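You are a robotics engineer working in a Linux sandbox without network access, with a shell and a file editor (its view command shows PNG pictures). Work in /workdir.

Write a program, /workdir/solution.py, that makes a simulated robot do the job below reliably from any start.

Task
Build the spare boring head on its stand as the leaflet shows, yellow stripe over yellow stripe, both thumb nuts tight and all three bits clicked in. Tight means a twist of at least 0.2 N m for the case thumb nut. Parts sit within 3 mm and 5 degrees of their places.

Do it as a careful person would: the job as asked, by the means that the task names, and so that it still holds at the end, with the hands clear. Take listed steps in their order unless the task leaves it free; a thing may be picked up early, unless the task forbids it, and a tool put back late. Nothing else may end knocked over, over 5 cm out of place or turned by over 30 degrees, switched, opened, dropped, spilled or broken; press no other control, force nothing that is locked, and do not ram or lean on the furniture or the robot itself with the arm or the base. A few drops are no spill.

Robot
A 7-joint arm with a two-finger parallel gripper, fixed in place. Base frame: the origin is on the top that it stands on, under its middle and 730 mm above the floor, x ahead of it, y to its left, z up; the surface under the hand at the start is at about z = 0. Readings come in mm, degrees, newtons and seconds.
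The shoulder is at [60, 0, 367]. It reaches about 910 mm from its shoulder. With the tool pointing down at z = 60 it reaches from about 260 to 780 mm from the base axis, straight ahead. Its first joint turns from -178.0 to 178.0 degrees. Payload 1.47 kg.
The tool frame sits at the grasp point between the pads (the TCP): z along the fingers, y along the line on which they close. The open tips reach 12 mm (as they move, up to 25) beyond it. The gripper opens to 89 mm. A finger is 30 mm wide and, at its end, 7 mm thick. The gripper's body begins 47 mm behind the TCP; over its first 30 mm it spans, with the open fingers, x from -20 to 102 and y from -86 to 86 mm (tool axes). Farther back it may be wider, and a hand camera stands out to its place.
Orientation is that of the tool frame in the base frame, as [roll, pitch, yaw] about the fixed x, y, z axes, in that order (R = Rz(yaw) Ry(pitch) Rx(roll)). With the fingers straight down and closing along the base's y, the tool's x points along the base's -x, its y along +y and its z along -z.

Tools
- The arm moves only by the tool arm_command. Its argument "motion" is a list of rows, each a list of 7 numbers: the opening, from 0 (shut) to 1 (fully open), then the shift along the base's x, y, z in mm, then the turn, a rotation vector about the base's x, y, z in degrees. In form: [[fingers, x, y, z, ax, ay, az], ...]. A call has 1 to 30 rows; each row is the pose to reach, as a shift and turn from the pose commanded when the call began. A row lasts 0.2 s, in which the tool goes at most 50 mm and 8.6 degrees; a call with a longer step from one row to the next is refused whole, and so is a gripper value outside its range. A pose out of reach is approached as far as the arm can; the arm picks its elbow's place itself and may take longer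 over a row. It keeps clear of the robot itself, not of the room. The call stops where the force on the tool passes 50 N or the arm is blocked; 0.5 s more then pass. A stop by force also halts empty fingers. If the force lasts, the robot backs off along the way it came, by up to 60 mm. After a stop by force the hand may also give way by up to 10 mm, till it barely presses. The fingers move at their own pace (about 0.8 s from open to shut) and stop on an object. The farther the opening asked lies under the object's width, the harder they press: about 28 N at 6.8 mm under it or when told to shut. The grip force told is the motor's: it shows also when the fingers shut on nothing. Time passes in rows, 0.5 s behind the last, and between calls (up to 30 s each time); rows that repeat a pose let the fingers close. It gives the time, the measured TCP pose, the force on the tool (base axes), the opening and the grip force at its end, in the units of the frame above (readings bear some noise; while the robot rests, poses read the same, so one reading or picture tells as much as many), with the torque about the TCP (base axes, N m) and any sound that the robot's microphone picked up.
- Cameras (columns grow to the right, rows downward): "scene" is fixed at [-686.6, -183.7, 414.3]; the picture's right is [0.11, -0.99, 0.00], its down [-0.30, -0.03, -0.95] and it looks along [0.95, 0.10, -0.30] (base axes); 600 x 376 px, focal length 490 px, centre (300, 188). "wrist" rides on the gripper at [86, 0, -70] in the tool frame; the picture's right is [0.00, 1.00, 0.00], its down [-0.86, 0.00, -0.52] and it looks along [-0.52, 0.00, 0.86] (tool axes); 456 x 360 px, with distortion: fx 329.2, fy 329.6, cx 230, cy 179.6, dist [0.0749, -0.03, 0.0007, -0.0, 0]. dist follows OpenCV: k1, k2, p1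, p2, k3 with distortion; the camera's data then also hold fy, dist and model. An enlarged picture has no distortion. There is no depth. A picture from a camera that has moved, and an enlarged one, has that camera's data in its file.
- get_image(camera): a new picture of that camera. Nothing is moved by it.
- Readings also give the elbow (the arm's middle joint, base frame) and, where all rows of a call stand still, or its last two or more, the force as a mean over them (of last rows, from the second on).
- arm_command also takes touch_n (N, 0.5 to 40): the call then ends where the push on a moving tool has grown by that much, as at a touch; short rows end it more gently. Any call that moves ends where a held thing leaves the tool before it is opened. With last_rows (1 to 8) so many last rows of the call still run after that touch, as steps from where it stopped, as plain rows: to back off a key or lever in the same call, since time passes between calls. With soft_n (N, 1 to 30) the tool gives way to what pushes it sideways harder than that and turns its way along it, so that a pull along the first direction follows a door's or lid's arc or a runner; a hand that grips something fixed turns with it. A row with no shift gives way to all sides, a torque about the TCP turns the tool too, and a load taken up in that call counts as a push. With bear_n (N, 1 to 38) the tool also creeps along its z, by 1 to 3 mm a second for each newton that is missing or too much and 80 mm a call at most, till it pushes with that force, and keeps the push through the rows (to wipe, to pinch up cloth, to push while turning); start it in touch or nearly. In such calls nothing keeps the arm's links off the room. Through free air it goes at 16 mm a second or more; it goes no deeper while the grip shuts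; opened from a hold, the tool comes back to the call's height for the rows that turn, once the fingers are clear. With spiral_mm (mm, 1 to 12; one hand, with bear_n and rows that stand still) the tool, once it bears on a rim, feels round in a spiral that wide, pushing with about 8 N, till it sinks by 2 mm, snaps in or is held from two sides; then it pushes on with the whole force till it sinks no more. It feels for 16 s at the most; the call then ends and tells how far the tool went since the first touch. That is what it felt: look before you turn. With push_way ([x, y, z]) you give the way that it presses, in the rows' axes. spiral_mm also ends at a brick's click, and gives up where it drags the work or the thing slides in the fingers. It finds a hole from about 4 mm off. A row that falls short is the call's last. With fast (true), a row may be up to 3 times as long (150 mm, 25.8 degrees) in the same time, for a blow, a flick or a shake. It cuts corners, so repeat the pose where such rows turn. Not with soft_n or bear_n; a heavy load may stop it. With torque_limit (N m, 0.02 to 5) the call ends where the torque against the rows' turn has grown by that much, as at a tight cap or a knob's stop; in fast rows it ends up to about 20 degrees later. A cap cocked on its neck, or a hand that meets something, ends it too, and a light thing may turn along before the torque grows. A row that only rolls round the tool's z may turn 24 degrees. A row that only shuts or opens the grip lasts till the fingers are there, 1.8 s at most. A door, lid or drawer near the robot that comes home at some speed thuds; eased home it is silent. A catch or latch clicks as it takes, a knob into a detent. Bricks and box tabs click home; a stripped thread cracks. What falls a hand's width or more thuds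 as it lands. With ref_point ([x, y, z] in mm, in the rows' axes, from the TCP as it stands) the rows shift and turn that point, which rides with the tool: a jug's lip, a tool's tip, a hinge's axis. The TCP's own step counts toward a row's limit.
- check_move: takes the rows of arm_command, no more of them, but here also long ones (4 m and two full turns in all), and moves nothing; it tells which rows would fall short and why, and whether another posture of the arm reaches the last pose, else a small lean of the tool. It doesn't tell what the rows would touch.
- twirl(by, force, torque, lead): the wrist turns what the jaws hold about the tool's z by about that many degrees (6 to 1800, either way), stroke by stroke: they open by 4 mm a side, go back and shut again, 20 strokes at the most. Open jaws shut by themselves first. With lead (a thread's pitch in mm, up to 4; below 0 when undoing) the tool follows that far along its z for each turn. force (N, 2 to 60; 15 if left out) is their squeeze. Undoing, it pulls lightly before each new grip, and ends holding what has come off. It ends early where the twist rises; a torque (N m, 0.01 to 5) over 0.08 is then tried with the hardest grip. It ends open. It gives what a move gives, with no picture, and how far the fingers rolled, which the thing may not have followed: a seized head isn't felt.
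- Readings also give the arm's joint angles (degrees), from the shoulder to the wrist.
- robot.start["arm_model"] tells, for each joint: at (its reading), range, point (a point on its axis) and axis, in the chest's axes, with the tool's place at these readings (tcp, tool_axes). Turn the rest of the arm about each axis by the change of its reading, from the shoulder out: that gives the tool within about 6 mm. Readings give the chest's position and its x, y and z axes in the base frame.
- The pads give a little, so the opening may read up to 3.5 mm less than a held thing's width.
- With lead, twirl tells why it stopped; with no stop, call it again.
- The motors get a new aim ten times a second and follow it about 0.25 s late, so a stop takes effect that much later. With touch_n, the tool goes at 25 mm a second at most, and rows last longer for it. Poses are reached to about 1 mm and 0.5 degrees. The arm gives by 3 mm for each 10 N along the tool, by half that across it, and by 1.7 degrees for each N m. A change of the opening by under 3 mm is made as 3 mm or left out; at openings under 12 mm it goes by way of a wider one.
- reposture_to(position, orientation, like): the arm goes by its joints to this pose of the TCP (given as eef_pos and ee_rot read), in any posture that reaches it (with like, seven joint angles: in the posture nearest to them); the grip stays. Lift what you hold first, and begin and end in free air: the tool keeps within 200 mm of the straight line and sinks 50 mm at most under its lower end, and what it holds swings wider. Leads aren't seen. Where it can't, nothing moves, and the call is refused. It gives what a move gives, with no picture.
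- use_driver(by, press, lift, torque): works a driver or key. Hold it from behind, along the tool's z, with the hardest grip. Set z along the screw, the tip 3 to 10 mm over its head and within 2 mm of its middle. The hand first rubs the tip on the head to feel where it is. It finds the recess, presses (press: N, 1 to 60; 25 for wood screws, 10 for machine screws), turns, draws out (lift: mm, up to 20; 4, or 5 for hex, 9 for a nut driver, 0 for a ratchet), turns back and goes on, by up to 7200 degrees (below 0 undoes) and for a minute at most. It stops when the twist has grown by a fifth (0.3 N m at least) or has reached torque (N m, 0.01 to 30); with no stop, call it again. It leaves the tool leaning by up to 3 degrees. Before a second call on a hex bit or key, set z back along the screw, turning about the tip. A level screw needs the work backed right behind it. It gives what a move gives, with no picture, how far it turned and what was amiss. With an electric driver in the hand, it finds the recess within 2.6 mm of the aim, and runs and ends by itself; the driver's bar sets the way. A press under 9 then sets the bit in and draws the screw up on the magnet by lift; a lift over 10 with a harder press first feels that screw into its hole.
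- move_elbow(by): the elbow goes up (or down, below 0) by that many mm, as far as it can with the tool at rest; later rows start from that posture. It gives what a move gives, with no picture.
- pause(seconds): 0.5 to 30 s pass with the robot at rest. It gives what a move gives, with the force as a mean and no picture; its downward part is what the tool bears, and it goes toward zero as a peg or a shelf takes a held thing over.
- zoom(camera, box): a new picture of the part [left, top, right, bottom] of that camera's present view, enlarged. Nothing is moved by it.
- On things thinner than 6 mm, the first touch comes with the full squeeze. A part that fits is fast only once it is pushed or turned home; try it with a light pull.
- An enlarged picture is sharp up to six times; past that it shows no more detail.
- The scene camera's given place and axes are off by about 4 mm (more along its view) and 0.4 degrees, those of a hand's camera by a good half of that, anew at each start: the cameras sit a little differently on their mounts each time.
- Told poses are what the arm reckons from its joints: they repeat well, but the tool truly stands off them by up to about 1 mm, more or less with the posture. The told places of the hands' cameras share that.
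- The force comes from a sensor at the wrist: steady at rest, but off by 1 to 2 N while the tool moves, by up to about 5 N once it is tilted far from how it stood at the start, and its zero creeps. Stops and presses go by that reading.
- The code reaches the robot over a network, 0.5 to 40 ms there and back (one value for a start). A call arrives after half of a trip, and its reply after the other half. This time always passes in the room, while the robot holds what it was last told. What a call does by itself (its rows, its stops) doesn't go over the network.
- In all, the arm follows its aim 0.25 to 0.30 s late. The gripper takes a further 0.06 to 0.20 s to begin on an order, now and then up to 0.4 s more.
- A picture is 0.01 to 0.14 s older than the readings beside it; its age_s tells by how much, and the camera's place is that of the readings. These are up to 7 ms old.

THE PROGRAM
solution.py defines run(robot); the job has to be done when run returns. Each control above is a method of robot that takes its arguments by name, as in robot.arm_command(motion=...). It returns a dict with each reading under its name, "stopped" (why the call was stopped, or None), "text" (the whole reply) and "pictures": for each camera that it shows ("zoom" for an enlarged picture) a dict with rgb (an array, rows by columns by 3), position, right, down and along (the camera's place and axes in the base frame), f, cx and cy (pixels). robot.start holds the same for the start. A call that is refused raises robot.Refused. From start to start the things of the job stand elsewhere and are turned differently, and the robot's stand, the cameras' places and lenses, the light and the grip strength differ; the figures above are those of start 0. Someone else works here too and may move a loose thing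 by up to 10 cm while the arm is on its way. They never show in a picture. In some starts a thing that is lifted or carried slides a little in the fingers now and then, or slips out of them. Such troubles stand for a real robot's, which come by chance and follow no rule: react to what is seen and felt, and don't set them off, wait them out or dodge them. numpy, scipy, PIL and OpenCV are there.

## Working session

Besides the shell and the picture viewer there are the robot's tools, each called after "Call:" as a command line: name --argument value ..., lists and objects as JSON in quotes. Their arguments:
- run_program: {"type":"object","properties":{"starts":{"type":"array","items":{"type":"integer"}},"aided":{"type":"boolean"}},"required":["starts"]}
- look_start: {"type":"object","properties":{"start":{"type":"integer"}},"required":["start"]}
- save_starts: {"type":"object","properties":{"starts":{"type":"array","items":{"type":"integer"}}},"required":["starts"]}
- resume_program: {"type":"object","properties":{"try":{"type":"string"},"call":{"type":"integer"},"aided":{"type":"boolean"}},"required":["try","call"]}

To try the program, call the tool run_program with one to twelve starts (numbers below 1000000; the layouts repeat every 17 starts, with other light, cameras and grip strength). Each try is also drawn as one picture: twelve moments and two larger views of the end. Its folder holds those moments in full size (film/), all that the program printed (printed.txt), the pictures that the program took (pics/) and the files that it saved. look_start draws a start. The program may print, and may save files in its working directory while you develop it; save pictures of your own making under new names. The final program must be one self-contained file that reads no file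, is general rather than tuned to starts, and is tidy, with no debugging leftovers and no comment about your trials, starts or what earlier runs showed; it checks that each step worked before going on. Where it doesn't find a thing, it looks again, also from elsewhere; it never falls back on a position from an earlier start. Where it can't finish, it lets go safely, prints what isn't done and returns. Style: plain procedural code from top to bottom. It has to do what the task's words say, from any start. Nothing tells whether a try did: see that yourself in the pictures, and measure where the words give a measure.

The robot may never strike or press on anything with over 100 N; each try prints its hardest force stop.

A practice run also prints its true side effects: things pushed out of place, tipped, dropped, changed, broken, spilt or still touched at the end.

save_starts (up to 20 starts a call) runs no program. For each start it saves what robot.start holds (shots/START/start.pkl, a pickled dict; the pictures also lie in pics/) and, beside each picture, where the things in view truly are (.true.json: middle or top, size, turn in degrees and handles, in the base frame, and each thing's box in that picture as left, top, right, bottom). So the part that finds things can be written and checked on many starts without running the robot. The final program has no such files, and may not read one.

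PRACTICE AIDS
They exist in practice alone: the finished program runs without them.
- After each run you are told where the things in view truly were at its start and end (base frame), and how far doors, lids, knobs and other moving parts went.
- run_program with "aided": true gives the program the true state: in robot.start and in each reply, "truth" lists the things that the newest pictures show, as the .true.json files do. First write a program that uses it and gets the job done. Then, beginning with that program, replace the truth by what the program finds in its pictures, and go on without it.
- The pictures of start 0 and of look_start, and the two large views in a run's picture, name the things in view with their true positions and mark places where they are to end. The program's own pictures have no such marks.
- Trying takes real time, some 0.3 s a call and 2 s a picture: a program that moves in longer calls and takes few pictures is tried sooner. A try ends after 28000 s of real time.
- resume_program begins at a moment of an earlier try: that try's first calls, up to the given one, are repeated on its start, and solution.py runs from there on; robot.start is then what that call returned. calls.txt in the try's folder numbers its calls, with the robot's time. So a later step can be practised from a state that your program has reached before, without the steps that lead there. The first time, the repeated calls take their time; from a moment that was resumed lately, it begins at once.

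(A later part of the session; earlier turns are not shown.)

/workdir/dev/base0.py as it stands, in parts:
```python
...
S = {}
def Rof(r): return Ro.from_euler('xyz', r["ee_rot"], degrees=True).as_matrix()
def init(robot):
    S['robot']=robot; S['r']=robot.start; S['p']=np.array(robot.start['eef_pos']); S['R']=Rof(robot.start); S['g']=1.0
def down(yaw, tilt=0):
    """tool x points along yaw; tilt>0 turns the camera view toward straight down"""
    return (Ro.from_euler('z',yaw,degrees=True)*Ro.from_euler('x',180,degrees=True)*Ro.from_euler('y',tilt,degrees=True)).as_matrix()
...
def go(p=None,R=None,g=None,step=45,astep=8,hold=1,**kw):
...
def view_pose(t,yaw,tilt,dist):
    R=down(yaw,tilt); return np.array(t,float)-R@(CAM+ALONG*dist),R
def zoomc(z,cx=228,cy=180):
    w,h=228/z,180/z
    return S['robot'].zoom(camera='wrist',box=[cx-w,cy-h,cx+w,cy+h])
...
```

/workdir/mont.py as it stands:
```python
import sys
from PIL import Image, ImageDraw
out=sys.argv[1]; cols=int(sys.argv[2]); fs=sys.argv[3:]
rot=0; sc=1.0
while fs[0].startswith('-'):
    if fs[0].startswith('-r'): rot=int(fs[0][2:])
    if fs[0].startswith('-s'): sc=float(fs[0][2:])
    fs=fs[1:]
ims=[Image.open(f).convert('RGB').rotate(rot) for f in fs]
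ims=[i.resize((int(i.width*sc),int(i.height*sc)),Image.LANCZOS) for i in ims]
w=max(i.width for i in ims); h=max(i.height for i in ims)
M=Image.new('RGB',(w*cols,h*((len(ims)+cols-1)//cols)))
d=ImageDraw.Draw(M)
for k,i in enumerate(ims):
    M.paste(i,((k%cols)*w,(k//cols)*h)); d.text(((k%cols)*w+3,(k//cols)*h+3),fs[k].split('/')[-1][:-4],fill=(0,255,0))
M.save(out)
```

```bash
cd /workdir; cut -c1-420 runs/008_start2/printed.txt | head -62
```

```text
STOP time_s: 3.2
eef_pos: [336.3, -112.0, 409.0]
ee_rot: [-179.8, -0.3, -179.8]
ft_force: [-0.3, 0.3, 0.0]
moment: [-0.04, -0.06, 0.01]
grip_width: 88.8
grip_force: 0.0
joint angles: [40.5, -52.7, -39.9, 132.6, -30.9, 92.6, -167.9]
elbow: [-77.1, -161.1, 576.1]
joints allow a turn about the tool's z of: [360.0, -60.0]
the forearm leant on something, up to 75 N
chest position: [0.0, 0.0, 367.1]
chest axes: [[1.0, 0.0, 0.0], [0.0, 1.0, 0.0], [0.0, 0.0, 1.0]]
hardest press of base, trunk or arm so far: 53 N
stops so far: 1
stopped in row 10: the arm was blocked (forearm on something outside); the commanded pose is now the measured one
time_s: 7.3
eef_pos: [360.2, 0.2, 419.8]
ee_rot: [179.9, -0.1, 0.2]
ft_force: [-0.3, 0.3, 0.8]
moment: [-0.05, -0.05, 0.01]
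grip_width: 88.8
grip_force: 0.0
joint angles: [-0.7, -35.2, 0.6, 133.1, 0.2, 82.0, -0.4]
elbow: [-65.9, 2.1, 637.0]
chest position: [0.0, 0.0, 367.1]
chest axes: [[1.0, 0.0, 0.0], [0.0, 1.0, 0.0], [0.0, 0.0, 1.0]]
hardest press of base, trunk or arm so far: 53 N
stops so far: 1 3.0364553928375244
time_s: 8.9 | eef_pos: [359.4, -0.4, 250.1] | ee_rot: [179.9, -0.1, 0.3] | ft_force: [-0.1, 0.7, 0.3] | moment: [-0.09, -0.03, 0.01] | grip_width: 88.8 | grip_force: 0.1 | joint angles: [-0.6, -28.4, 0.6, 156.9, 0.2, 51.4, -0.5] | joints allow a turn about the tool's z of: [190.0, -230.0] | hardest press of base, trunk or arm so far: 53 N | stops so far: 1
{'stopped': None, 'text': 'every row is in reach', 'every row is in reach': '', 'pictures': {}} 0.052911996841430664
260 0 0 0 every row is in reach 0.06
230 0 0 0 every row is in reach 0.16
200 0 0 0 every row is in reach 0.15
184 60 26 0 every row is in reach 0.15
184 60 26 -15 every row is in reach 0.06
184 60 26 -30 every row is in reach 0.05
184 60 26 -45 every row is in reach 0.06
171 125 48 0 would fall short: row 2 (row 2: the arm would meet the robot's body; short by 30.0 mm and 0.0 degrees; no clear posture reaches the last pose from here) 0.18
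171 125 48 -15 would fall short: row 2 (row 2: the arm would meet the robot's body; short by 33.0 mm and 0.0 degrees; no clear posture reaches the last pose from here) 0.2
171 125 48 -30 would fall short: row 2 (row 2: the arm would meet the robot's body; short by 33.0 mm and 0.0 degrees; no clear posture reaches the last pose from here) 0.21
171 125 0 -30 every row is in reach 0.06
171 125 90 -30 would fall short: row 2 (row 2: the arm would meet the robot's body; short by 48.0 mm and 0.0 degrees; no clear posture reaches the last pose from here) 0.27
780 0 0 0 every row is in reach 0.06
837 181 13 0 would fall short: row 1, 2 (row 1: the arm is stretched; short by 77.0 mm and 2.0 degrees; no clear posture reaches the last pose from here) 0.26
837 181 13 15 would fall short: row 1, 2 (row 1: the arm is stretched; short by 13.0 mm and 0.0 degrees; no clear posture reaches the last pose from here) 0.3
837 181 13 25 every row is in reach 0.08
837 181 160 -25 would fall short: row 2 (row 2: the arm is stretched; short by 30.0 mm and 0.0 degrees; no clear posture reaches the last pose from here) 0.34
dict_keys(['stopped', 'text', 'taken', 'pictures']) taken
STOP time_s: 13.2
eef_pos: [235.3, -216.5, 416.4]
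ee_rot: [176.2, -1.9, -46.9]
ft_force: [-0.5, 0.2, -0.8]
moment: [-0.04, -0.07, 0.01]
grip_width: 88.8
grip_force: 0.1
joint angles: [-25.1, -43.6, -15.4, 137.5, -14.7, 84.0, 11.9]
elbow: [-96.2, 57.1, 614.0]
joints allow a turn about the tool's z of: [140.0, -260.0]
chest position: [0.0, -0.1, 367.1]
chest axes: [[1.0, -0.0002, 0.0], [0.0002, 1.0, 0.0], [0.0, 0.0, 1.0]]
hardest press of base, trunk or arm so far: 53 N
```

View /workdir/runs/008_start2/film.png

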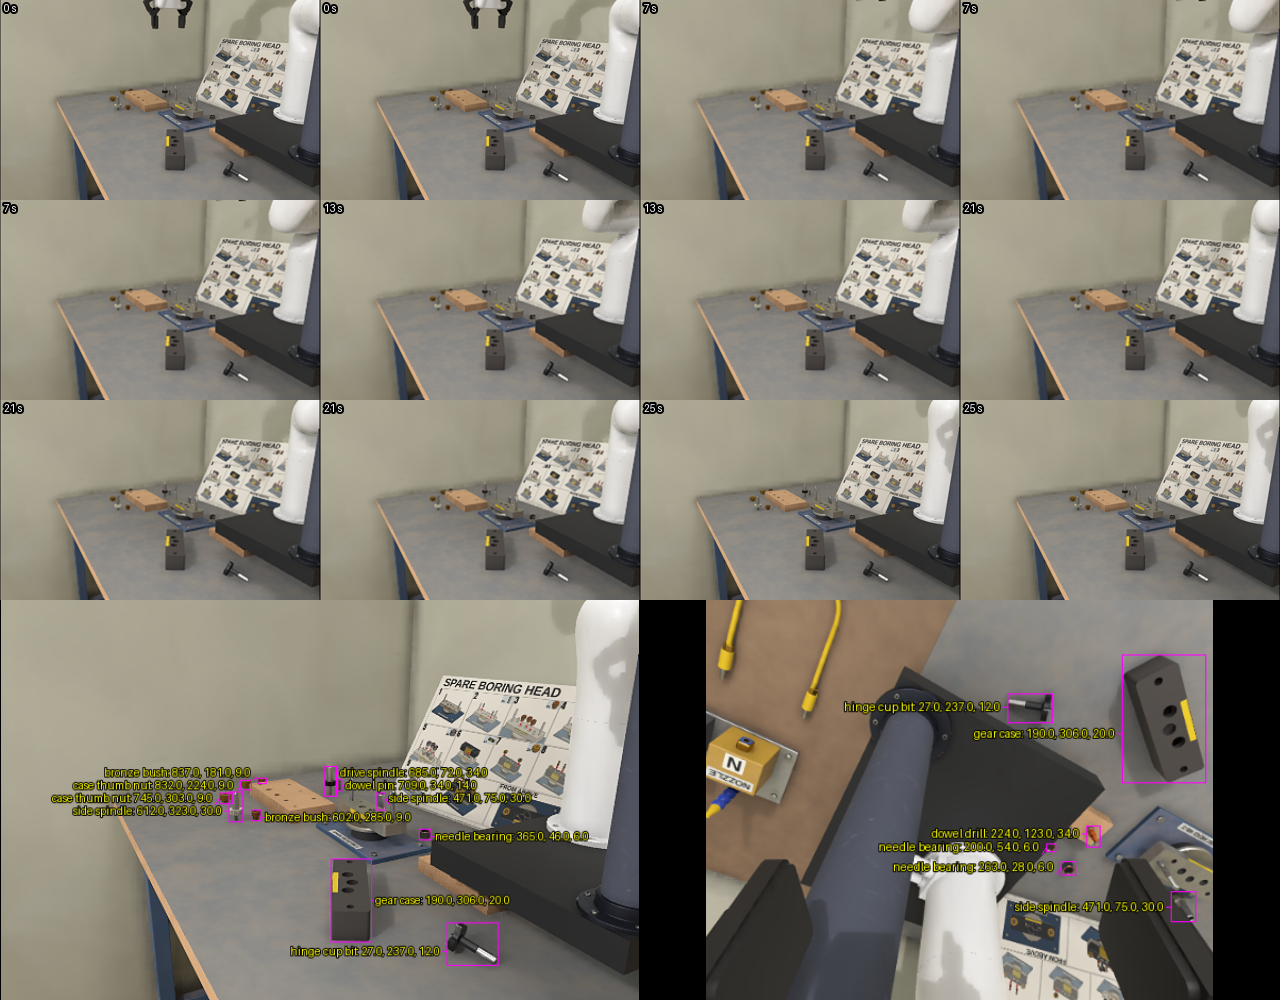

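```bash
cd /workdir; cat > dev/meas.py <<'EOF'
import numpy as np, json, cv2, glob
from scipy.spatial.transform import Rotation as Ro
from scipy.optimize import least_squares
def load(f):
    d=json.load(open(f[:-4]+'.json')); d={k:(np.array(v) if isinstance(v,list) else v) for k,v in d.items()}
    d['rgb']=cv2.imread(f)[...,::-1].copy(); return d
def cam(p,cal=np.zeros(6)):
    R=np.array([p['right'],p['down'],p['along']]); u,_,vt=np.linalg.svd(R); R=u@vt
    return p['position']+R.T@cal[:3], Ro.from_rotvec(cal[3:],degrees=True).as_matrix()@R
def proj(p,P,cal=np.zeros(6)):
    C,R=cam(p,cal); q=(np.atleast_2d(P)-C)@R.T
    return q[:,:2]/q[:,2:]*p['f']+[p['cx']-.5,p['cy']-.5]
def back(p,uv,z,cal=np.zeros(6)):
    C,R=cam(p,cal); d=R.T@np.array([(uv[0]+.5-p['cx'])/p['f'],(uv[1]+.5-p['cy'])/p['f'],1]); return C+d*(z-C[2])/d[2]
def tri(obs,cal=np.zeros(6)):
    r=least_squares(lambda P:np.concatenate([proj(p,P,cal)[0]-uv for p,uv in obs]),[300,0,0.]); return r.x,np.abs(r.fun).max()
def ellipse(p,uv,r):
    g=cv2.GaussianBlur(p['rgb'].astype(np.float32).mean(2),(0,0),0.7)
    c=np.array(uv,float); a=np.linspace(0,2*np.pi,72,endpoint=False); s=np.arange(0.45*r,1.5*r,0.25)
    for it in range(3):
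        X=c[0]+np.cos(a)[:,None]*s; Y=c[1]+np.sin(a)[:,None]*s
        v=cv2.remap(g,X.astype(np.float32),Y.astype(np.float32),cv2.INTER_CUBIC); k=np.gradient(v,axis=1).argmax(1)
        pts=np.c_[X[np.arange(72),k],Y[np.arange(72),k]].astype(np.float32); e=cv2.fitEllipse(pts); c=np.array(e[0])
    return c,e[1]
EOF
cat > dev/m1.py <<'EOF'
from meas import *
P=[load(f) for f in sorted(glob.glob('../runs/006_start11/pics/*zoom.png'))[3:]]+[load('../runs/007_start11/pics/019_zoom.png')]
H=[[(260,117),(237,157),(246,194),(237,231),(223,272)],[(282,69),(241,141),(257,206),(241,272),(217,343)],
   [(346,194),(296,178),(249,168),(201,178),(147,152)][::1],[(305,217),(256,192),(210,202),(163,192),(110,178)],[(309,203),(256,191),(213,203),(166,201),(113,196)],[(291,191),(249,177),(209,183),(168,177),(122,168)]]
H[2]=[(147,152),(201,178),(249,168),(296,178),(346,194)]
rad=[(6,10),(11,18),(8,12),(7,12),(7,11),(6,9)]
obs=[]
for p,h,r in zip(P,H,rad):
    o=[ellipse(p,uv,r[0 if i in(0,4) else 1]) for i,uv in enumerate(h)]; obs.append([x[0] for x in o]); print([np.round(x[1],1) for x in o])
for i in range(5): print(tri([(p,o[i]) for p,o in zip(P,obs)]))
X0=np.array([tri([(p,o[i]) for p,o in zip(P,obs)])[0] for i in range(5)])
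def res(x): return np.concatenate([(proj(p,x[6:].reshape(5,3),x[:6])-np.array(o)).ravel() for p,o in zip(P,obs)]+[x[:3]/2*.3,x[3:6]/.25*.3])
r=least_squares(res,np.r_[np.zeros(6),X0.ravel()]); print(r.x[:6].round(2),'\n',r.x[6:].reshape(5,3).round(2), r.fun[:-6].reshape(6,5,2).mean(1).round(2))
cal=r.x[:6]; X=r.x[6:].reshape(5,3); print(X-X[2]); np.save('cal11.npy',cal)
print('dia',[[round(ellipse(P[k],H[k][i],rad[k][0 if i in(0,4) else 1])[1][1]/P[k]['f']*((X[i]-cam(P[k],cal)[0])@P[k]['along']),2) for i in range(5)] for k in (0,1)])
print('stud',tri([(P[0],(243,74)),(P[2],(89,241)),(P[3],(365,265))],cal),tri([(P[0],(243,325)),(P[2],(421,242)),(P[3],(43,269))],cal))
print('bolt',tri([(P[0],(178,75)),(P[3],(371,83))],cal),tri([(P[0],(304,311)),(P[2],(411,56))],cal))
for z,pts in ((X[2,2],[(205,194),(279,194),(243,71),(243,318)]),(10,[(161,194),(321,194),(243,58),(243,326)]),(36,[(180,194),(304,194)])):
    print(z,[(back(P[0],u,z,cal)-X[2]).round(1) for u in pts])
print('disc',tri([(P[0],(180,194)),(P[3],(210,103))],cal))
EOF
cd dev; python3 m1.py; cat ../runs/006_start11/pics/009_zoom.json
```

```text
[array([12.4, 12.4]), array([20. , 20.2]), array([19.8, 20. ]), array([20. , 20.2]), array([12.2, 12.3])]
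[array([22.3, 22.4]), array([36.1, 36.3]), array([35.4, 36. ]), array([36.1, 36.2]), array([22.2, 22.2])]
[array([14.3, 16.8]), array([22.2, 25.9]), array([22.6, 26.3]), array([22.1, 26.1]), array([12.7, 15.8])]
[array([12.2, 15.6]), array([21.6, 25.6]), array([20.7, 25.3]), array([21.3, 25.8]), array([13.1, 16.2])]
[array([ 8.5, 15.5]), array([15.2, 25.5]), array([14.4, 24.5]), array([14.4, 25. ]), array([ 8.8, 15.5])]
[array([ 6.9, 13.2]), array([12.1, 21.9]), array([11.5, 21.9]), array([12.1, 21.9]), array([ 7.5, 13.9])]
(array([ 449.53749495, -270.22559553,   57.78450042]), np.float64(2.474580914216915))
(array([ 423.40866868, -255.1112041 ,   57.71466793]), np.float64(2.4682212440202704))
(array([ 399.31606511, -261.06942437,   57.74864556]), np.float64(2.5650433246875366))
(array([ 375.26322257, -255.00629469,   57.72402304]), np.float64(2.4125362160394843))
(array([ 349.17678644, -245.92442576,   57.80881881]), np.float64(2.135490054910349))
[ 0.82 -0.4   0.32 -0.    0.   -0.  ] 
 [[ 449.94 -270.72   57.01]
 [ 423.79 -255.62   56.9 ]
 [ 399.65 -261.61   56.95]
 [ 375.56 -255.57   56.91]
 [ 349.43 -246.49   56.98]] [[-0.16  0.07]
 [-0.13 -0.03]
 [ 0.14 -0.17]
 [-0.    0.12]
 [ 0.11  0.12]
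 [ 0.07 -0.09]]
[[ 5.02924479e+01 -9.11066900e+00  5.63965631e-02]
 [ 2.41470604e+01  5.99012313e+00 -4.86438478e-02]
 [ 0.00000000e+00  0.00000000e+00  0.00000000e+00]
 [-2.40890936e+01  6.04743298e+00 -3.83048032e-02]
 [-5.02165591e+01  1.51196959e+01  2.66080152e-02]]
dia [[np.float64(8.06), np.float64(13.08), np.float64(12.99), np.float64(13.12), np.float64(7.99)], [np.float64(8.22), np.float64(13.31), np.float64(13.2), np.float64(13.3), np.float64(8.17)]]
stud (array([ 467.40925428, -257.94495497,  110.19498548]), np.float64(1.4927002032408154)) (array([ 331.39775284, -258.38431224,  112.33588941]), np.float64(0.2744692825801849))
bolt (array([ 486.809044  , -212.71843764,   12.67945439]), np.float64(0.7820955520353294)) (array([ 313.11904138, -305.20723119,   14.27378397]), np.float64(0.8205457112920271))
56.95113739744501 [array([ 0.3, 26.6, -0. ]), array([  0.3, -21.4,  -0. ]), array([80. ,  1.9, -0. ]), array([-80.2,   2. ,  -0. ])]
10 [array([ -1.2,  61.8, -47. ]), array([ -1.3, -57. , -47. ]), array([ 99.7,   0.8, -47. ]), array([-99.4,   1. , -47. ])]
36 [array([ -0.4,  45. , -21. ]), array([ -0.5, -40.6, -21. ])]
disc (array([ 399.64317649, -216.24685706,   32.40848163]), np.float64(0.7113150392564194))
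{"position": [410.3, -251.5, 380.7], "right": [-0.0009, -1.0, -0.0025], "down": [-1.0, 0.0009, 0.0028], "along": [-0.0028, 0.0025, -1.0], "f": 498.6, "cx": 230.9, "cy": 179.3, "age_s": 0.03}
```

```bash
cd /workdir; cat dev/base0.py > solution.py; cat >> solution.py <<'EOF'
def tip(w): return 12+np.sqrt(55**2-(w/2-8.99)**2)-42.04
def b(r):
    ex=[l for l in r['text'].split('\n') if not l.startswith(('chest','elbow','joint','time_s','eef','ee_rot','ft_force','moment','grip_'))]
    return f"t{r['time_s']} p{r['eef_pos']} r{r['ee_rot']} F{r['ft_force']} M{r['moment']} w{r['grip_width']} gf{r['grip_force']} {ex}"
ST=np.array([399.65,-258.6])
def sync(r): S['p']=np.array(r['eef_pos']); S['R']=Rof(r)
def touch(dz,n=6,step=3,**kw):
    k=int(np.ceil(abs(dz)/step)); r=S['robot'].arm_command(motion=[[S['g'],0,0,-dz*(i+1)/k,0,0,0] for i in range(k)],touch_n=n,**kw)
    if r['stopped']: sync(r)
    else: S['p']=S['p']-[0,0,dz]
    print('  touch',b(r)); return r
def bear(n,rows=8,**kw):
    r=S['robot'].arm_command(motion=[[S['g'],0,0,0,0,0,0]]*rows,bear_n=n,**kw); sync(r); print('  bear',n,b(r)); return r
def pic(): S['robot'].zoom(camera='wrist',box=[130,202,330,360])
def pick(name,xy,w,ztip,yaw=0,op=14):
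    print(name); z=ztip+tip(w)
    go([S['p'][0],S['p'][1],200]); go([*xy,200],down(yaw),g=min(1,(w+op)/89)); go([*xy,z+25]); go([*xy,z],step=10,hold=2)
    r=go(g=0); print('  grip',b(r)); r=go([*xy,200]); print('  lift',b(r)); pic(); return z
def put(xy,zt,w,yaw=0,depth=30,force=(10,20,30)):
    go([*(ST+xy),200],down(yaw)); r=go([*(ST+xy),zt+6],hold=3); print('  over, first contact at',round(zt,1),b(r)); pic()
    touch(depth+6)
    for n in force: bear(n)
    r=go(g=(w+7)/89,hold=2); print('  open',b(r)); r=go(S['p']+[0,0,30],step=10); pic(); go([S['p'][0],S['p'][1],200])
def run(robot):
    init(robot)
    go([330,-250,330]); robot.reposture_to(position=[400,-250,300],orientation=[180,0,0],like=[-36,-10,0,130,0,50,-36]); S['p']=np.array([400,-250,300.]); S['R']=down(0)
    z=pick('pin',[634,-353],8,18); put(np.array([50,-12]),z+58,8,depth=17)
    z=pick('pin',[655,-407],8,18); put(np.array([-50,12]),z+58,8,depth=17)
    z=pick('bush',[552,-284],19,10); put(np.array([0,-3]),z+58,19,depth=11)
    z=pick('bush',[554,-399],19,10); put(np.array([24,3]),z+58,19,yaw=14,depth=11)
    z=pick('drive',[432,-407],14,46); put(np.array([0,-3]),z+68,14,depth=28)
    z=pick('side',[493,-377],14,37); put(np.array([24,3]),z+68,14,yaw=14,depth=20)
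    z=pick('bearing',[383,-388],21,2.5); put(np.array([0,-3]),z+113,21,depth=36)
    z=pick('bearing',[270,-335],21,2.5); put(np.array([24,3]),z+113,21,yaw=14,depth=36)
    p,R=view_pose([400,-258,80],90,-25,330); go([400,-200,250],down(45)); go(p,R); zoomc(3); go([400,-200,250],down(0))
    print(S['r']['truth'])
EOF
sed -i 's/print(S\[.r.\]\[.truth.\])/print([(t["name"],t["centre"],t["tilt"]) for t in zoomc(1.5)["truth"]])/' solution.py
```

```text
(no output)
```

Call:
run_program --starts '[11]' --aided true

```text
start 11: the program ran to its end; ended at 213 s after 151 calls; force stops 1, the hardest at 50 N; side effects: none; picture: runs/009_start11/film.png
truly, at the start (base frame, mm): bronze bush middle [615.0, -36.0, 9.0], turned -2.0 degrees; side spindle middle [689.0, -342.0, 30.0], turned 128.0 degrees; needle bearing middle [270.0, -335.0, 6.0], turned -155.0 degrees; bronze bush middle [552.0, -284.0, 9.0], turned -74.0 degrees; drive spindle middle [432.0, -407.0, 34.0], turned -155.0 degrees; needle bearing middle [383.0, -388.0, 6.0], turned 7.0 degrees; bronze bush middle [554.0, -399.0, 9.0], turned -153.0 degrees; side spindle middle [493.0, -377.0, 30.0], turned 88.0 degrees; needle bearing middle [275.0, -395.0, 6.0], turned -58.0 degrees; dowel pin middle [655.0, -407.0, 14.0], turned -51.0 degrees; dowel pin middle [634.0, -353.0, 14.0], turned 119.0 degrees; gear case middle [259.0, -84.0, 20.0], turned -156.0 degrees; case thumb nut middle [511.0, -175.0, 9.0], turned 19.0 degrees; case thumb nut middle [576.0, -350.0, 9.0], turned 120.0 degrees; dowel drill middle [202.0, -323.0, 34.0], turned 100.0 degrees; hinge cup bit middle [74.0, -204.0, 12.0], turned -105.0 degrees
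truly, at the end (base frame, mm): bronze bush middle [615.0, -36.0, 9.0], turned -2.0 degrees; side spindle middle [689.0, -342.0, 30.0], turned 128.0 degrees; needle bearing middle [425.0, -255.0, 97.0], turned -144.0 degrees; drive spindle middle [401.0, -262.0, 75.0], turned -158.0 degrees; needle bearing middle [401.0, -262.0, 100.0], turned 14.0 degrees; side spindle middle [424.0, -255.0, 80.0], turned 101.0 degrees; needle bearing middle [275.0, -395.0, 6.0], turned -58.0 degrees; dowel pin middle [350.0, -246.0, 58.0], turned -56.0 degrees; dowel pin middle [450.0, -270.0, 58.0], turned 124.0 degrees; gear case middle [259.0, -84.0, 20.0], turned -156.0 degrees; case thumb nut middle [511.0, -175.0, 9.0], turned 19.0 degrees; case thumb nut middle [576.0, -350.0, 9.0], turned 120.0 degrees; dowel drill middle [202.0, -323.0, 34.0], turned 100.0 degrees; hinge cup bit middle [74.0, -204.0, 12.0], turned -105.0 degrees; dowel drill middle [148.0, -333.0, 34.0], turned 100.0 degrees; spindle holder middle [682.0, -144.0, 14.0], turned -170.0 degrees
-0.1] M[0.02, 0.03, 0.01] w20.9 gf27.5 ['stops so far: 1, the hardest at 50 N']
  over, first contact at 140.4 t192.8 p[423.8, -256.2, 146.5] r[-179.9, 0.1, 14.0] F[0.3, -0.3, -0.1] M[0.03, 0.05, 0.01] w20.9 gf27.8 ['mean force: [0.28, -0.34, -0.38]', 'stops so far: 1, the hardest at 50 N']
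  touch t194.8 p[424.5, -256.2, 131.3] r[-179.9, 0.1, 14.0] F[0.1, -0.1, 0.2] M[0.03, 0.01, 0.0] w20.9 gf27.4 ['stops so far: 1, the hardest at 50 N', "stopped in row 7: the force on the tool changed by as much as was asked; the commanded pose now lies on the row's line, as far along as the tool got"]
  bear 10 t196.9 p[425.7, -257.0, 129.9] r[179.9, -0.2, 14.0] F[-0.7, 1.0, 9.1] M[-0.02, 0.05, 0.01] w20.9 gf27.4 ['mean force: [-0.55, 1.32, 8.43]', 'stops so far: 1, the hardest at 50 N']
  bear 20 t199.1 p[426.3, -257.4, 119.8] r[179.9, -0.2, 14.1] F[-1.8, 2.3, 15.1] M[0.11, 0.09, 0.01] w20.9 gf27.4 ['mean force: [-1.57, 1.71, 14.36]', 'stops so far: 1, the hardest at 50 N']
  bear 30 t201.2 p[427.4, -257.0, 101.0] r[179.9, -0.3, 14.1] F[-4.5, 5.8, 25.7] M[0.16, 0.16, 0.03] w20.5 gf28.0 ['mean force: [-2.48, 3.85, 19.95]', 'stops so far: 1, the hardest at 50 N']
  open t203.7 p[426.9, -257.0, 101.3] r[179.8, -0.4, 14.1] F[0.5, -0.3, 0.2] M[0.02, 0.09, 0.0] w28.1 gf0.2 ['mean force: [0.42, -0.13, 0.3]', 'stops so far: 1, the hardest at 50 N']
STOP time_s: 205.0
eef_pos: [423.3, -255.5, 117.3]
ee_rot: [180.0, 0.1, 14.1]
ft_force: [-0.3, 0.0, 0.0]
moment: [-0.02, -0.03, 0.0]
grip_width: 28.1
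grip_force: 0.0
joint angles: [-27.4, 17.9, -7.3, 134.2, 4.6, 28.2, -52.5]
elbow: [181.0, -70.1, 630.0]
joints allow a turn about the tool's z of: [270.0, -170.0]
chest position: [-0.1, 0.1, 367.0]
chest axes: [[1.0, 0.0, 0.0], [0.0, 1.0, 0.0], [0.0, 0.0, 1.0]]
stops so far: 1, the hardest at 50 N
[('bronze bush', [615.0, -36.0, 9.0], 180), ('side spindle', [689.0, -342.0, 30.0], 0), ('needle bearing', [425.0, -255.0, 97.0], 3), ('bronze bush', [400.0, -261.0, 56.0], 1), ('drive spindle', [401.0, -262.0, 75.0], 1), ('needle bearing', [401.0, -262.0, 100.0], 2), ('bronze bush', [424.0, -255.0, 56.0], 0), ('side spindle', [424.0, -255.0, 80.0], 0), ('needle bearing', [275.0, -395.0, 6.0], 0), ('dowel pin', [350.0, -246.0, 58.0], 0), ('dowel pin', [450.0, -270.0, 58.0], 0), ('gear case', [259.0, -84.0, 20.0], 0), ('case thumb nut', [511.0, -175.0, 9.0], 0), ('case thumb nut', [576.0, -350.0, 9.0], 0), ('dowel drill', [202.0, -323.0, 34.0], 0), ('hinge cup bit', [74.0, -204.0, 12.0], 75)]
```

```bash
cd /workdir; grep -v -E '^(eef_pos|ee_rot|ft_|moment|grip_|joint|elbow|chest|stops so|  lift|  open|\[\()' runs/009_start11/printed.txt | sed -e "s/'stops so far: 1, the hardest at 50 N',\?//; s/the commanded pose now lies on the row's line, as far along as the tool got/LINE/; s/the force on the tool changed by as much as was asked/TOUCH/; s/'mean force: /'/" | cut -c1-230; python3 mont.py pics/m.png 7 -s0.6 $(ls runs/009_start11/pics/*zoom.png)
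```

```text
pin
  grip t13.0 p[634.4, -353.0, 42.6] r[180.0, -0.1, 0.0] F[0.1, 0.1, 0.2] M[-0.02, -0.01, 0.01] w7.9 gf28.4 ['[0.08, 0.11, 0.14]']
  over, first contact at 100.7 t18.0 p[449.4, -271.1, 106.7] r[180.0, -0.1, 0.0] F[0.5, 0.2, 0.1] M[-0.03, 0.08, 0.0] w7.9 gf28.0 ['[0.37, -0.07, -0.19]']
  touch t19.7 p[449.6, -270.8, 97.7] r[180.0, -0.1, -0.1] F[0.0, 0.4, 0.7] M[-0.05, 0.02, -0.01] w7.9 gf28.4 ["stopped in row 6: TOUCH; LINE"]
  bear 10 t21.9 p[449.8, -270.7, 97.5] r[-179.8, -0.1, 0.0] F[-3.7, 2.7, 9.6] M[0.11, 0.07, 0.0] w7.9 gf28.0 ['[-3.59, 2.78, 9.5]']
  bear 20 t24.0 p[449.6, -270.4, 86.3] r[-179.9, 0.0, 0.0] F[-5.5, 4.2, 14.8] M[0.1, 0.2, 0.02] w7.9 gf27.7 ['[-5.36, 3.83, 13.97]']
  bear 30 t26.2 p[449.7, -270.5, 84.5] r[-179.6, -0.3, 0.0] F[-12.3, 7.8, 29.5] M[0.35, 0.05, 0.03] w7.9 gf28.2 ['[-11.66, 7.67, 28.25]']
STOP time_s: 29.5
pin
  grip t39.1 p[654.7, -406.8, 43.7] r[179.9, -0.1, 0.0] F[-0.2, -0.1, 0.0] M[0.01, -0.03, 0.0] w7.9 gf28.0 ['[-0.13, -0.08, 0.02]']
  over, first contact at 100.7 t45.2 p[350.4, -247.0, 107.4] r[179.9, -0.2, 0.0] F[0.4, -0.2, -0.1] M[0.02, -0.03, 0.01] w7.9 gf27.8 ['[0.51, -0.15, -0.35]']
  touch t46.7 p[350.4, -246.6, 98.8] r[179.9, -0.1, 0.0] F[-0.3, 0.6, -0.1] M[-0.02, 0.0, 0.01] w7.9 gf28.3 ["stopped in row 5: TOUCH; LINE"]
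  bear 10 t48.9 p[350.8, -246.8, 98.7] r[180.0, 0.0, 0.0] F[-3.2, 3.0, 10.4] M[0.09, 0.11, 0.0] w7.9 gf28.2 ['[-3.13, 2.85, 10.09]']
  bear 20 t51.0 p[353.8, -247.2, 97.1] r[179.9, -0.5, 0.2] F[0.1, 6.1, 18.3] M[0.17, 0.05, -0.01] w7.9 gf27.6 ['[-2.11, 5.37, 18.22]']
  bear 30 t52.8 p[352.0, -246.2, 81.0] r[179.9, -0.1, 0.0] F[0.0, 0.5, 0.7] M[0.0, 0.0, 0.0] w7.9 gf28.0 ['[-0.65, 6.45, 18.38]',  'stopped in row 7: the force on the tool passed its limit at 50 N (the readings are from after the 
bush
  grip t64.1 p[551.8, -283.9, 34.4] r[179.9, -0.1, 0.0] F[0.1, -0.1, 0.4] M[0.01, 0.01, 0.0] w18.4 gf27.5 ['[-0.02, -0.19, 0.36]', ]
  over, first contact at 93.0 t69.0 p[399.6, -261.8, 98.9] r[179.9, -0.1, 0.0] F[-0.3, -0.3, 0.0] M[0.02, -0.04, 0.0] w18.4 gf27.9 ['[-0.1, -0.3, -0.33]', ]
  touch t70.8 p[400.2, -261.2, 87.1] r[179.9, -0.1, 0.0] F[0.2, -0.4, -1.8] M[-0.04, -0.02, 0.0] w18.4 gf27.3 [ "stopped in row 6: TOUCH; LINE"]
  bear 10 t72.9 p[400.0, -261.3, 85.0] r[-180.0, 0.0, 0.0] F[-3.8, 2.9, 10.6] M[0.08, 0.13, -0.01] w18.4 gf28.0 ['[-3.61, 2.52, 9.43]', ]
  bear 20 t75.1 p[401.0, -261.3, 81.3] r[179.9, -0.2, 0.0] F[-5.7, 4.8, 18.3] M[0.14, 0.08, -0.01] w18.4 gf28.0 ['[-5.25, 4.64, 17.06]', ]
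  bear 30 t77.2 p[401.1, -261.3, 81.2] r[-180.0, 0.0, 0.0] F[-10.4, 8.2, 31.2] M[0.27, 0.23, 0.07] w18.4 gf28.2 ['[-9.62, 7.88, 29.57]', ]
STOP time_s: 80.6
bush
  grip t89.1 p[553.9, -399.5, 35.2] r[180.0, -0.1, 0.0] F[0.1, -0.3, 0.3] M[0.03, 0.02, 0.0] w18.7 gf27.9 ['[0.08, -0.41, 0.24]', ]
  over, first contact at 93.0 t94.2 p[423.1, -255.6, 98.8] r[179.9, -0.1, 14.2] F[-0.1, 0.0, 0.1] M[0.0, -0.01, 0.0] w18.7 gf28.3 ['[0.28, -0.31, -0.33]', ]
  touch t96.3 p[423.3, -255.1, 82.3] r[179.9, -0.1, 14.1] F[0.3, 0.8, 0.3] M[0.03, 0.02, 0.0] w18.7 gf28.2 [ "stopped in row 6: TOUCH; LINE"]
  bear 10 t98.5 p[423.4, -255.1, 82.2] r[-180.0, -0.1, 14.2] F[-3.5, 5.0, 10.5] M[0.04, 0.13, 0.0] w18.7 gf27.7 ['[-3.22, 4.73, 9.97]', ]
  bear 20 t100.6 p[424.1, -255.3, 81.3] r[-179.9, 0.0, 14.3] F[-6.5, 8.4, 20.0] M[-0.01, 0.15, 0.05] w18.7 gf27.6 ['[-6.19, 7.1, 18.8]', ]
  bear 30 t102.8 p[424.3, -255.3, 81.3] r[-180.0, 0.0, 14.3] F[-9.6, 9.5, 31.4] M[0.47, 0.41, 0.06] w18.7 gf28.1 ['[-9.4, 9.76, 29.54]', ]
STOP time_s: 106.0
drive
  grip t114.3 p[432.3, -407.2, 70.7] r[180.0, -0.2, 0.0] F[0.0, 0.4, 0.1] M[-0.04, 0.01, 0.01] w14.8 gf27.9 ['[-0.01, 0.33, 0.15]', ]
  over, first contact at 138.9 t118.7 p[398.9, -261.5, 144.8] r[180.0, -0.2, 0.0] F[0.1, 0.1, -0.6] M[-0.03, 0.03, 0.01] w14.8 gf28.2 ['[0.09, 0.04, -0.71]', ]
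  touch t120.1 p[399.3, -261.9, 137.4] r[180.0, -0.2, 0.0] F[0.2, -0.1, 0.2] M[-0.03, -0.02, 0.0] w14.8 gf28.4 [ "stopped in row 4: TOUCH; LINE"]
  bear 10 t122.3 p[401.3, -262.9, 137.1] r[-179.9, -0.2, 0.0] F[-1.7, 2.7, 10.4] M[0.13, 0.1, 0.0] w14.8 gf27.5 ['[-1.39, 2.21, 8.73]', ]
  bear 20 t124.5 p[405.0, -263.1, 134.8] r[179.8, -0.8, 0.1] F[1.0, 3.2, 18.8] M[0.19, 0.04, -0.01] w14.8 gf27.8 ['[-0.02, 2.81, 16.78]', ]
  bear 30 t126.6 p[402.0, -261.9, 105.7] r[-179.8, -0.4, 0.1] F[-4.3, 6.5, 22.2] M[0.27, 0.09, -0.01] w14.8 gf28.0 ['[-0.89, 4.22, 14.47]', ]
STOP time_s: 130.4
side
  grip t138.3 p[493.6, -376.3, 62.6] r[179.9, -0.2, 0.0] F[0.1, 0.4, 0.4] M[-0.02, 0.02, 0.01] w14.8 gf27.7 ['[-0.05, 0.22, 0.51]', ]
  over, first contact at 129.9 t143.0 p[424.2, -255.1, 136.1] r[179.9, -0.1, 13.8] F[0.1, 0.2, -0.3] M[-0.03, 0.04, 0.0] w14.8 gf27.5 ['[0.28, 0.0, -0.6]', ]
  touch t145.4 p[424.5, -255.4, 112.6] r[-180.0, -0.1, 13.8] F[-1.7, 1.1, 4.9] M[0.11, 0.07, 0.0] w14.8 gf28.4 []
  bear 10 t147.5 p[424.8, -255.6, 112.5] r[179.9, -0.2, 13.8] F[-2.4, 2.2, 9.0] M[0.2, 0.06, -0.02] w14.8 gf27.4 ['[-2.75, 2.24, 8.94]', ]
  bear 20 t149.7 p[425.2, -255.4, 112.4] r[180.0, -0.1, 13.7] F[-5.7, 4.8, 18.3] M[0.2, 0.22, -0.03] w14.8 gf28.0 ['[-6.02, 4.97, 18.99]', ]
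  bear 30 t151.8 p[427.1, -255.1, 101.1] r[179.9, -0.3, 13.9] F[-6.4, 8.3, 26.4] M[0.29, 0.16, 0.0] w14.8 gf27.8 ['[-6.07, 6.63, 23.13]', ]
STOP time_s: 155.2
bearing
  grip t163.4 p[383.5, -387.9, 27.2] r[179.9, 0.2, -0.2] F[-0.1, -0.5, 0.2] M[0.05, -0.02, 0.01] w20.9 gf27.6 ['[-0.17, -0.47, 0.16]', ]
  over, first contact at 140.4 t167.8 p[399.7, -261.5, 145.6] r[179.9, 0.2, -0.1] F[-0.2, -0.4, 0.2] M[0.05, -0.02, 0.0] w20.9 gf28.0 ['[0.15, -0.44, -0.14]', ]
  touch t169.8 p[400.6, -261.6, 132.7] r[179.9, 0.2, -0.2] F[0.4, 0.0, 0.9] M[-0.01, 0.04, 0.0] w20.9 gf27.8 [ "stopped in row 7: TOUCH; LINE"]
  bear 10 t172.0 p[401.6, -262.4, 131.8] r[179.8, 0.0, -0.2] F[-1.3, 2.0, 10.7] M[0.06, 0.11, 0.01] w20.9 gf27.9 ['[-0.65, 1.73, 9.15]', ]
  bear 20 t174.2 p[402.1, -262.9, 127.2] r[179.7, -0.2, -0.2] F[-2.3, 2.9, 18.8] M[0.12, 0.17, 0.0] w20.9 gf27.9 ['[-2.62, 2.68, 17.2]', ]
  bear 30 t176.3 p[402.7, -262.5, 112.3] r[179.7, -0.3, -0.1] F[-2.6, 4.7, 22.7] M[0.1, 0.11, -0.01] w20.2 gf28.3 ['[-2.97, 4.27, 22.0]', ]
STOP time_s: 179.8
bearing
  grip t188.0 p[270.6, -335.3, 27.2] r[-179.9, -0.1, 0.0] F[-0.1, -0.4, -0.1] M[0.04, 0.0, 0.01] w20.9 gf27.5 ['[-0.01, -0.3, -0.02]', ]
  over, first contact at 140.4 t192.8 p[423.8, -256.2, 146.5] r[-179.9, 0.1, 14.0] F[0.3, -0.3, -0.1] M[0.03, 0.05, 0.01] w20.9 gf27.8 ['[0.28, -0.34, -0.38]', ]
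  touch t194.8 p[424.5, -256.2, 131.3] r[-179.9, 0.1, 14.0] F[0.1, -0.1, 0.2] M[0.03, 0.01, 0.0] w20.9 gf27.4 [ "stopped in row 7: TOUCH; LINE"]
  bear 10 t196.9 p[425.7, -257.0, 129.9] r[179.9, -0.2, 14.0] F[-0.7, 1.0, 9.1] M[-0.02, 0.05, 0.01] w20.9 gf27.4 ['[-0.55, 1.32, 8.43]', ]
  bear 20 t199.1 p[426.3, -257.4, 119.8] r[179.9, -0.2, 14.1] F[-1.8, 2.3, 15.1] M[0.11, 0.09, 0.01] w20.9 gf27.4 ['[-1.57, 1.71, 14.36]', ]
  bear 30 t201.2 p[427.4, -257.0, 101.0] r[179.9, -0.3, 14.1] F[-4.5, 5.8, 25.7] M[0.16, 0.16, 0.03] w20.5 gf28.0 ['[-2.48, 3.85, 19.95]', ]
STOP time_s: 205.0
```

View /workdir/pics/m.png

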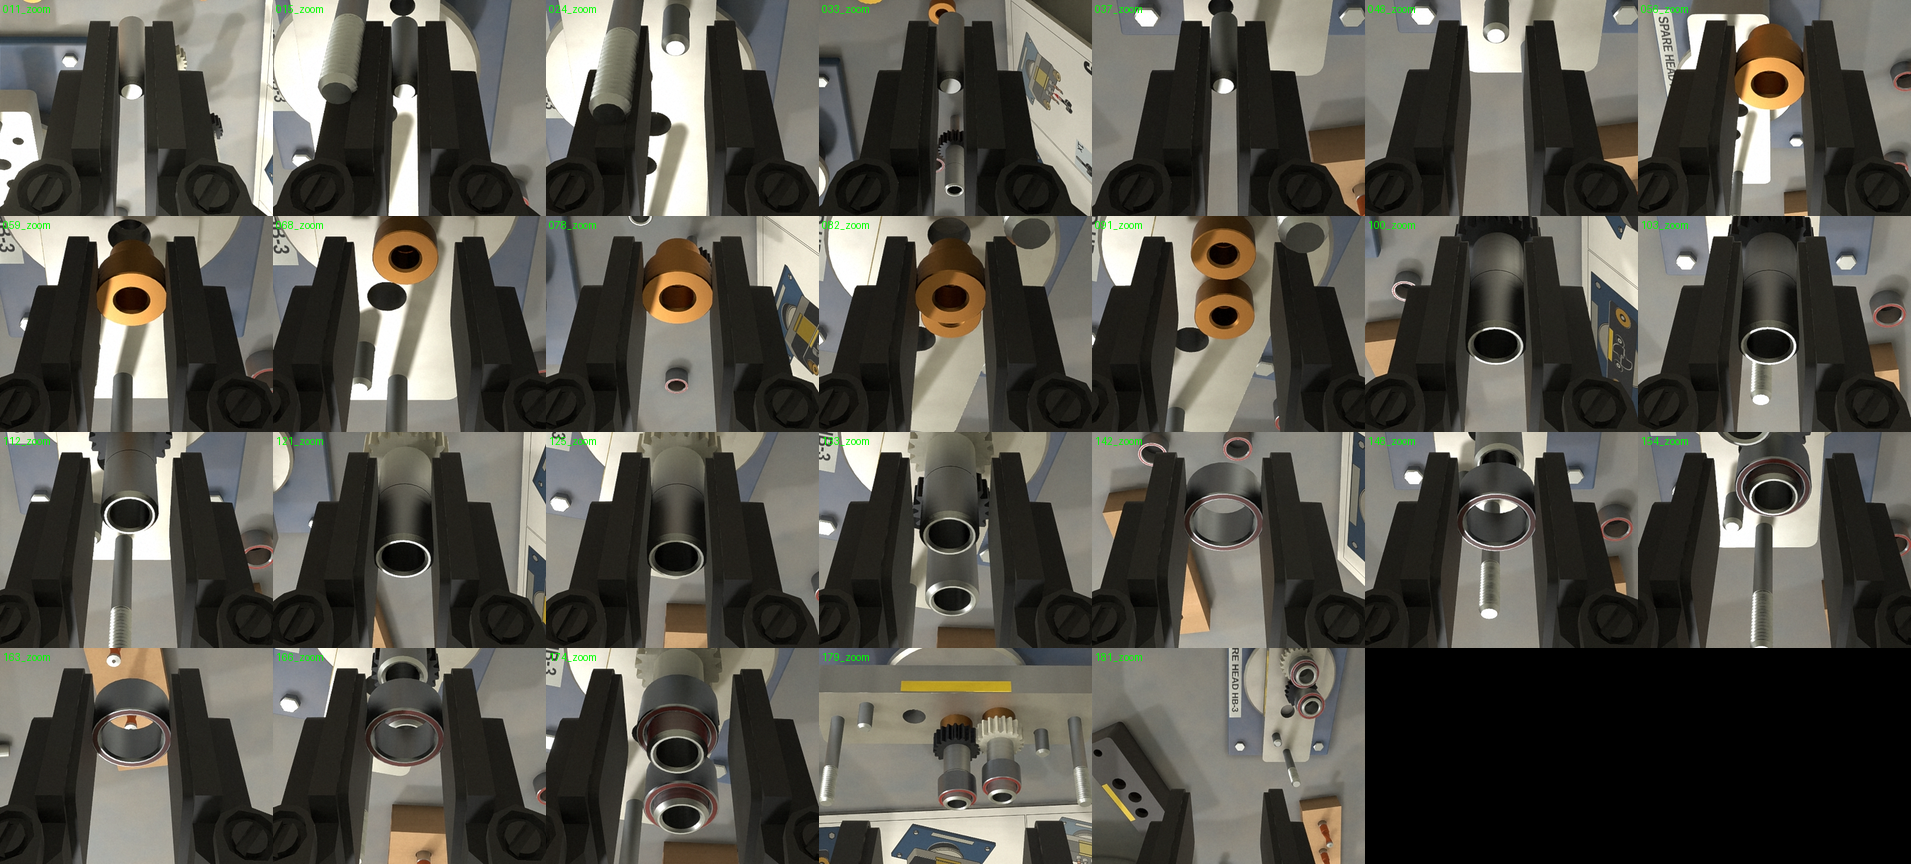

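```bash
cd /workdir; grep -E '^(  open|eef_pos)' runs/009_start11/printed.txt | cut -c1-120 | head -8; cat > dev/m2.py <<'EOF'
from meas import *
import sys
cal=np.load('cal11.npy'); cal[2]=1.0
def side(f,c,h,ext=22,sc=11):
    p=load(f); C,R=cam(p,cal); c=np.array([*c,0.]); d=(c-C)[:2]; d/=np.linalg.norm(d); u=np.array([-d[1],d[0],0])
    a,z=np.meshgrid(np.arange(-ext,ext,1/sc),np.arange(h[1],h[0],-1/sc))
    P=c+a.reshape(-1,1)*u+z.reshape(-1,1)*np.array([0,0,1.]); uv=proj(p,P,cal).reshape(*a.shape,2).astype(np.float32)
    im=cv2.remap(p['rgb'],uv[...,0],uv[...,1],cv2.INTER_CUBIC); im=np.clip(im*1.3,0,255).astype(np.uint8)
    for k in range(h[0]+(-h[0])%2,h[1],2):
        y=int((h[1]-k)*sc); cv2.line(im,(0,y),(30 if k%10==0 else 12,y),(0,255,0),1)
        if k%10==0: cv2.putText(im,str(k),(32,y+4),0,0.45,(0,255,0))
    for k in range(-ext,ext): x=int((k+ext)*sc); cv2.line(im,(x,0),(x,14 if k%5==0 else 6),(0,255,0),1)
    return im
D='../runs/007_start11/pics/'
ims=[side(D+'005_zoom.png',(493,-377),(-10,75),17),side(D+'007_zoom.png',(432,-407),(-10,75),17),np.vstack([side(D+'012_zoom.png',(552,-284),(-10,30),17),side(D+'010_zoom.png',(383,-388),(-15,30),17)]),np.vstack([side(D+'014_zoom.png',(576,-350),(-10,30),17),side(D+'017_zoom.png',(634,-353),(-10,35),17)]),side(D+'041_zoom.png',(202,-323),(-10,75),17)]
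cv2.imwrite('../pics/m.png',np.hstack([i[:935] for i in ims])[...,::-1])
EOF
cd dev; python3 m2.py
```

```text
  open t28.2 p[448.9, -270.7, 84.1] r[-179.6, -0.2, 0.0] F[-2.2, -1.0, 0.5] M[-0.05, 0.07, 0.02] w14.4 gf0.0 ['mean forc
eef_pos: [448.8, -270.2, 101.1]
  open t54.4 p[352.0, -246.3, 81.3] r[179.9, -0.1, 0.0] F[-0.2, -0.5, 0.8] M[-0.02, 0.03, 0.02] w14.8 gf0.2 ['mean force
  open t79.2 p[401.0, -261.2, 81.1] r[-180.0, 0.0, 0.0] F[-0.3, 0.1, -0.1] M[-0.03, -0.04, 0.0] w25.6 gf0.1 ['mean force
eef_pos: [400.1, -261.2, 98.5]
  open t104.6 p[424.1, -255.2, 81.3] r[-179.9, 0.0, 14.3] F[0.2, 0.1, 0.1] M[-0.04, 0.03, 0.01] w25.9 gf0.0 ['mean force
eef_pos: [423.4, -255.4, 98.8]
  open t129.1 p[401.7, -261.8, 105.6] r[-179.8, -0.5, 0.0] F[0.0, 0.0, 0.2] M[-0.02, 0.0, 0.0] w21.2 gf0.0 ['mean force:
```

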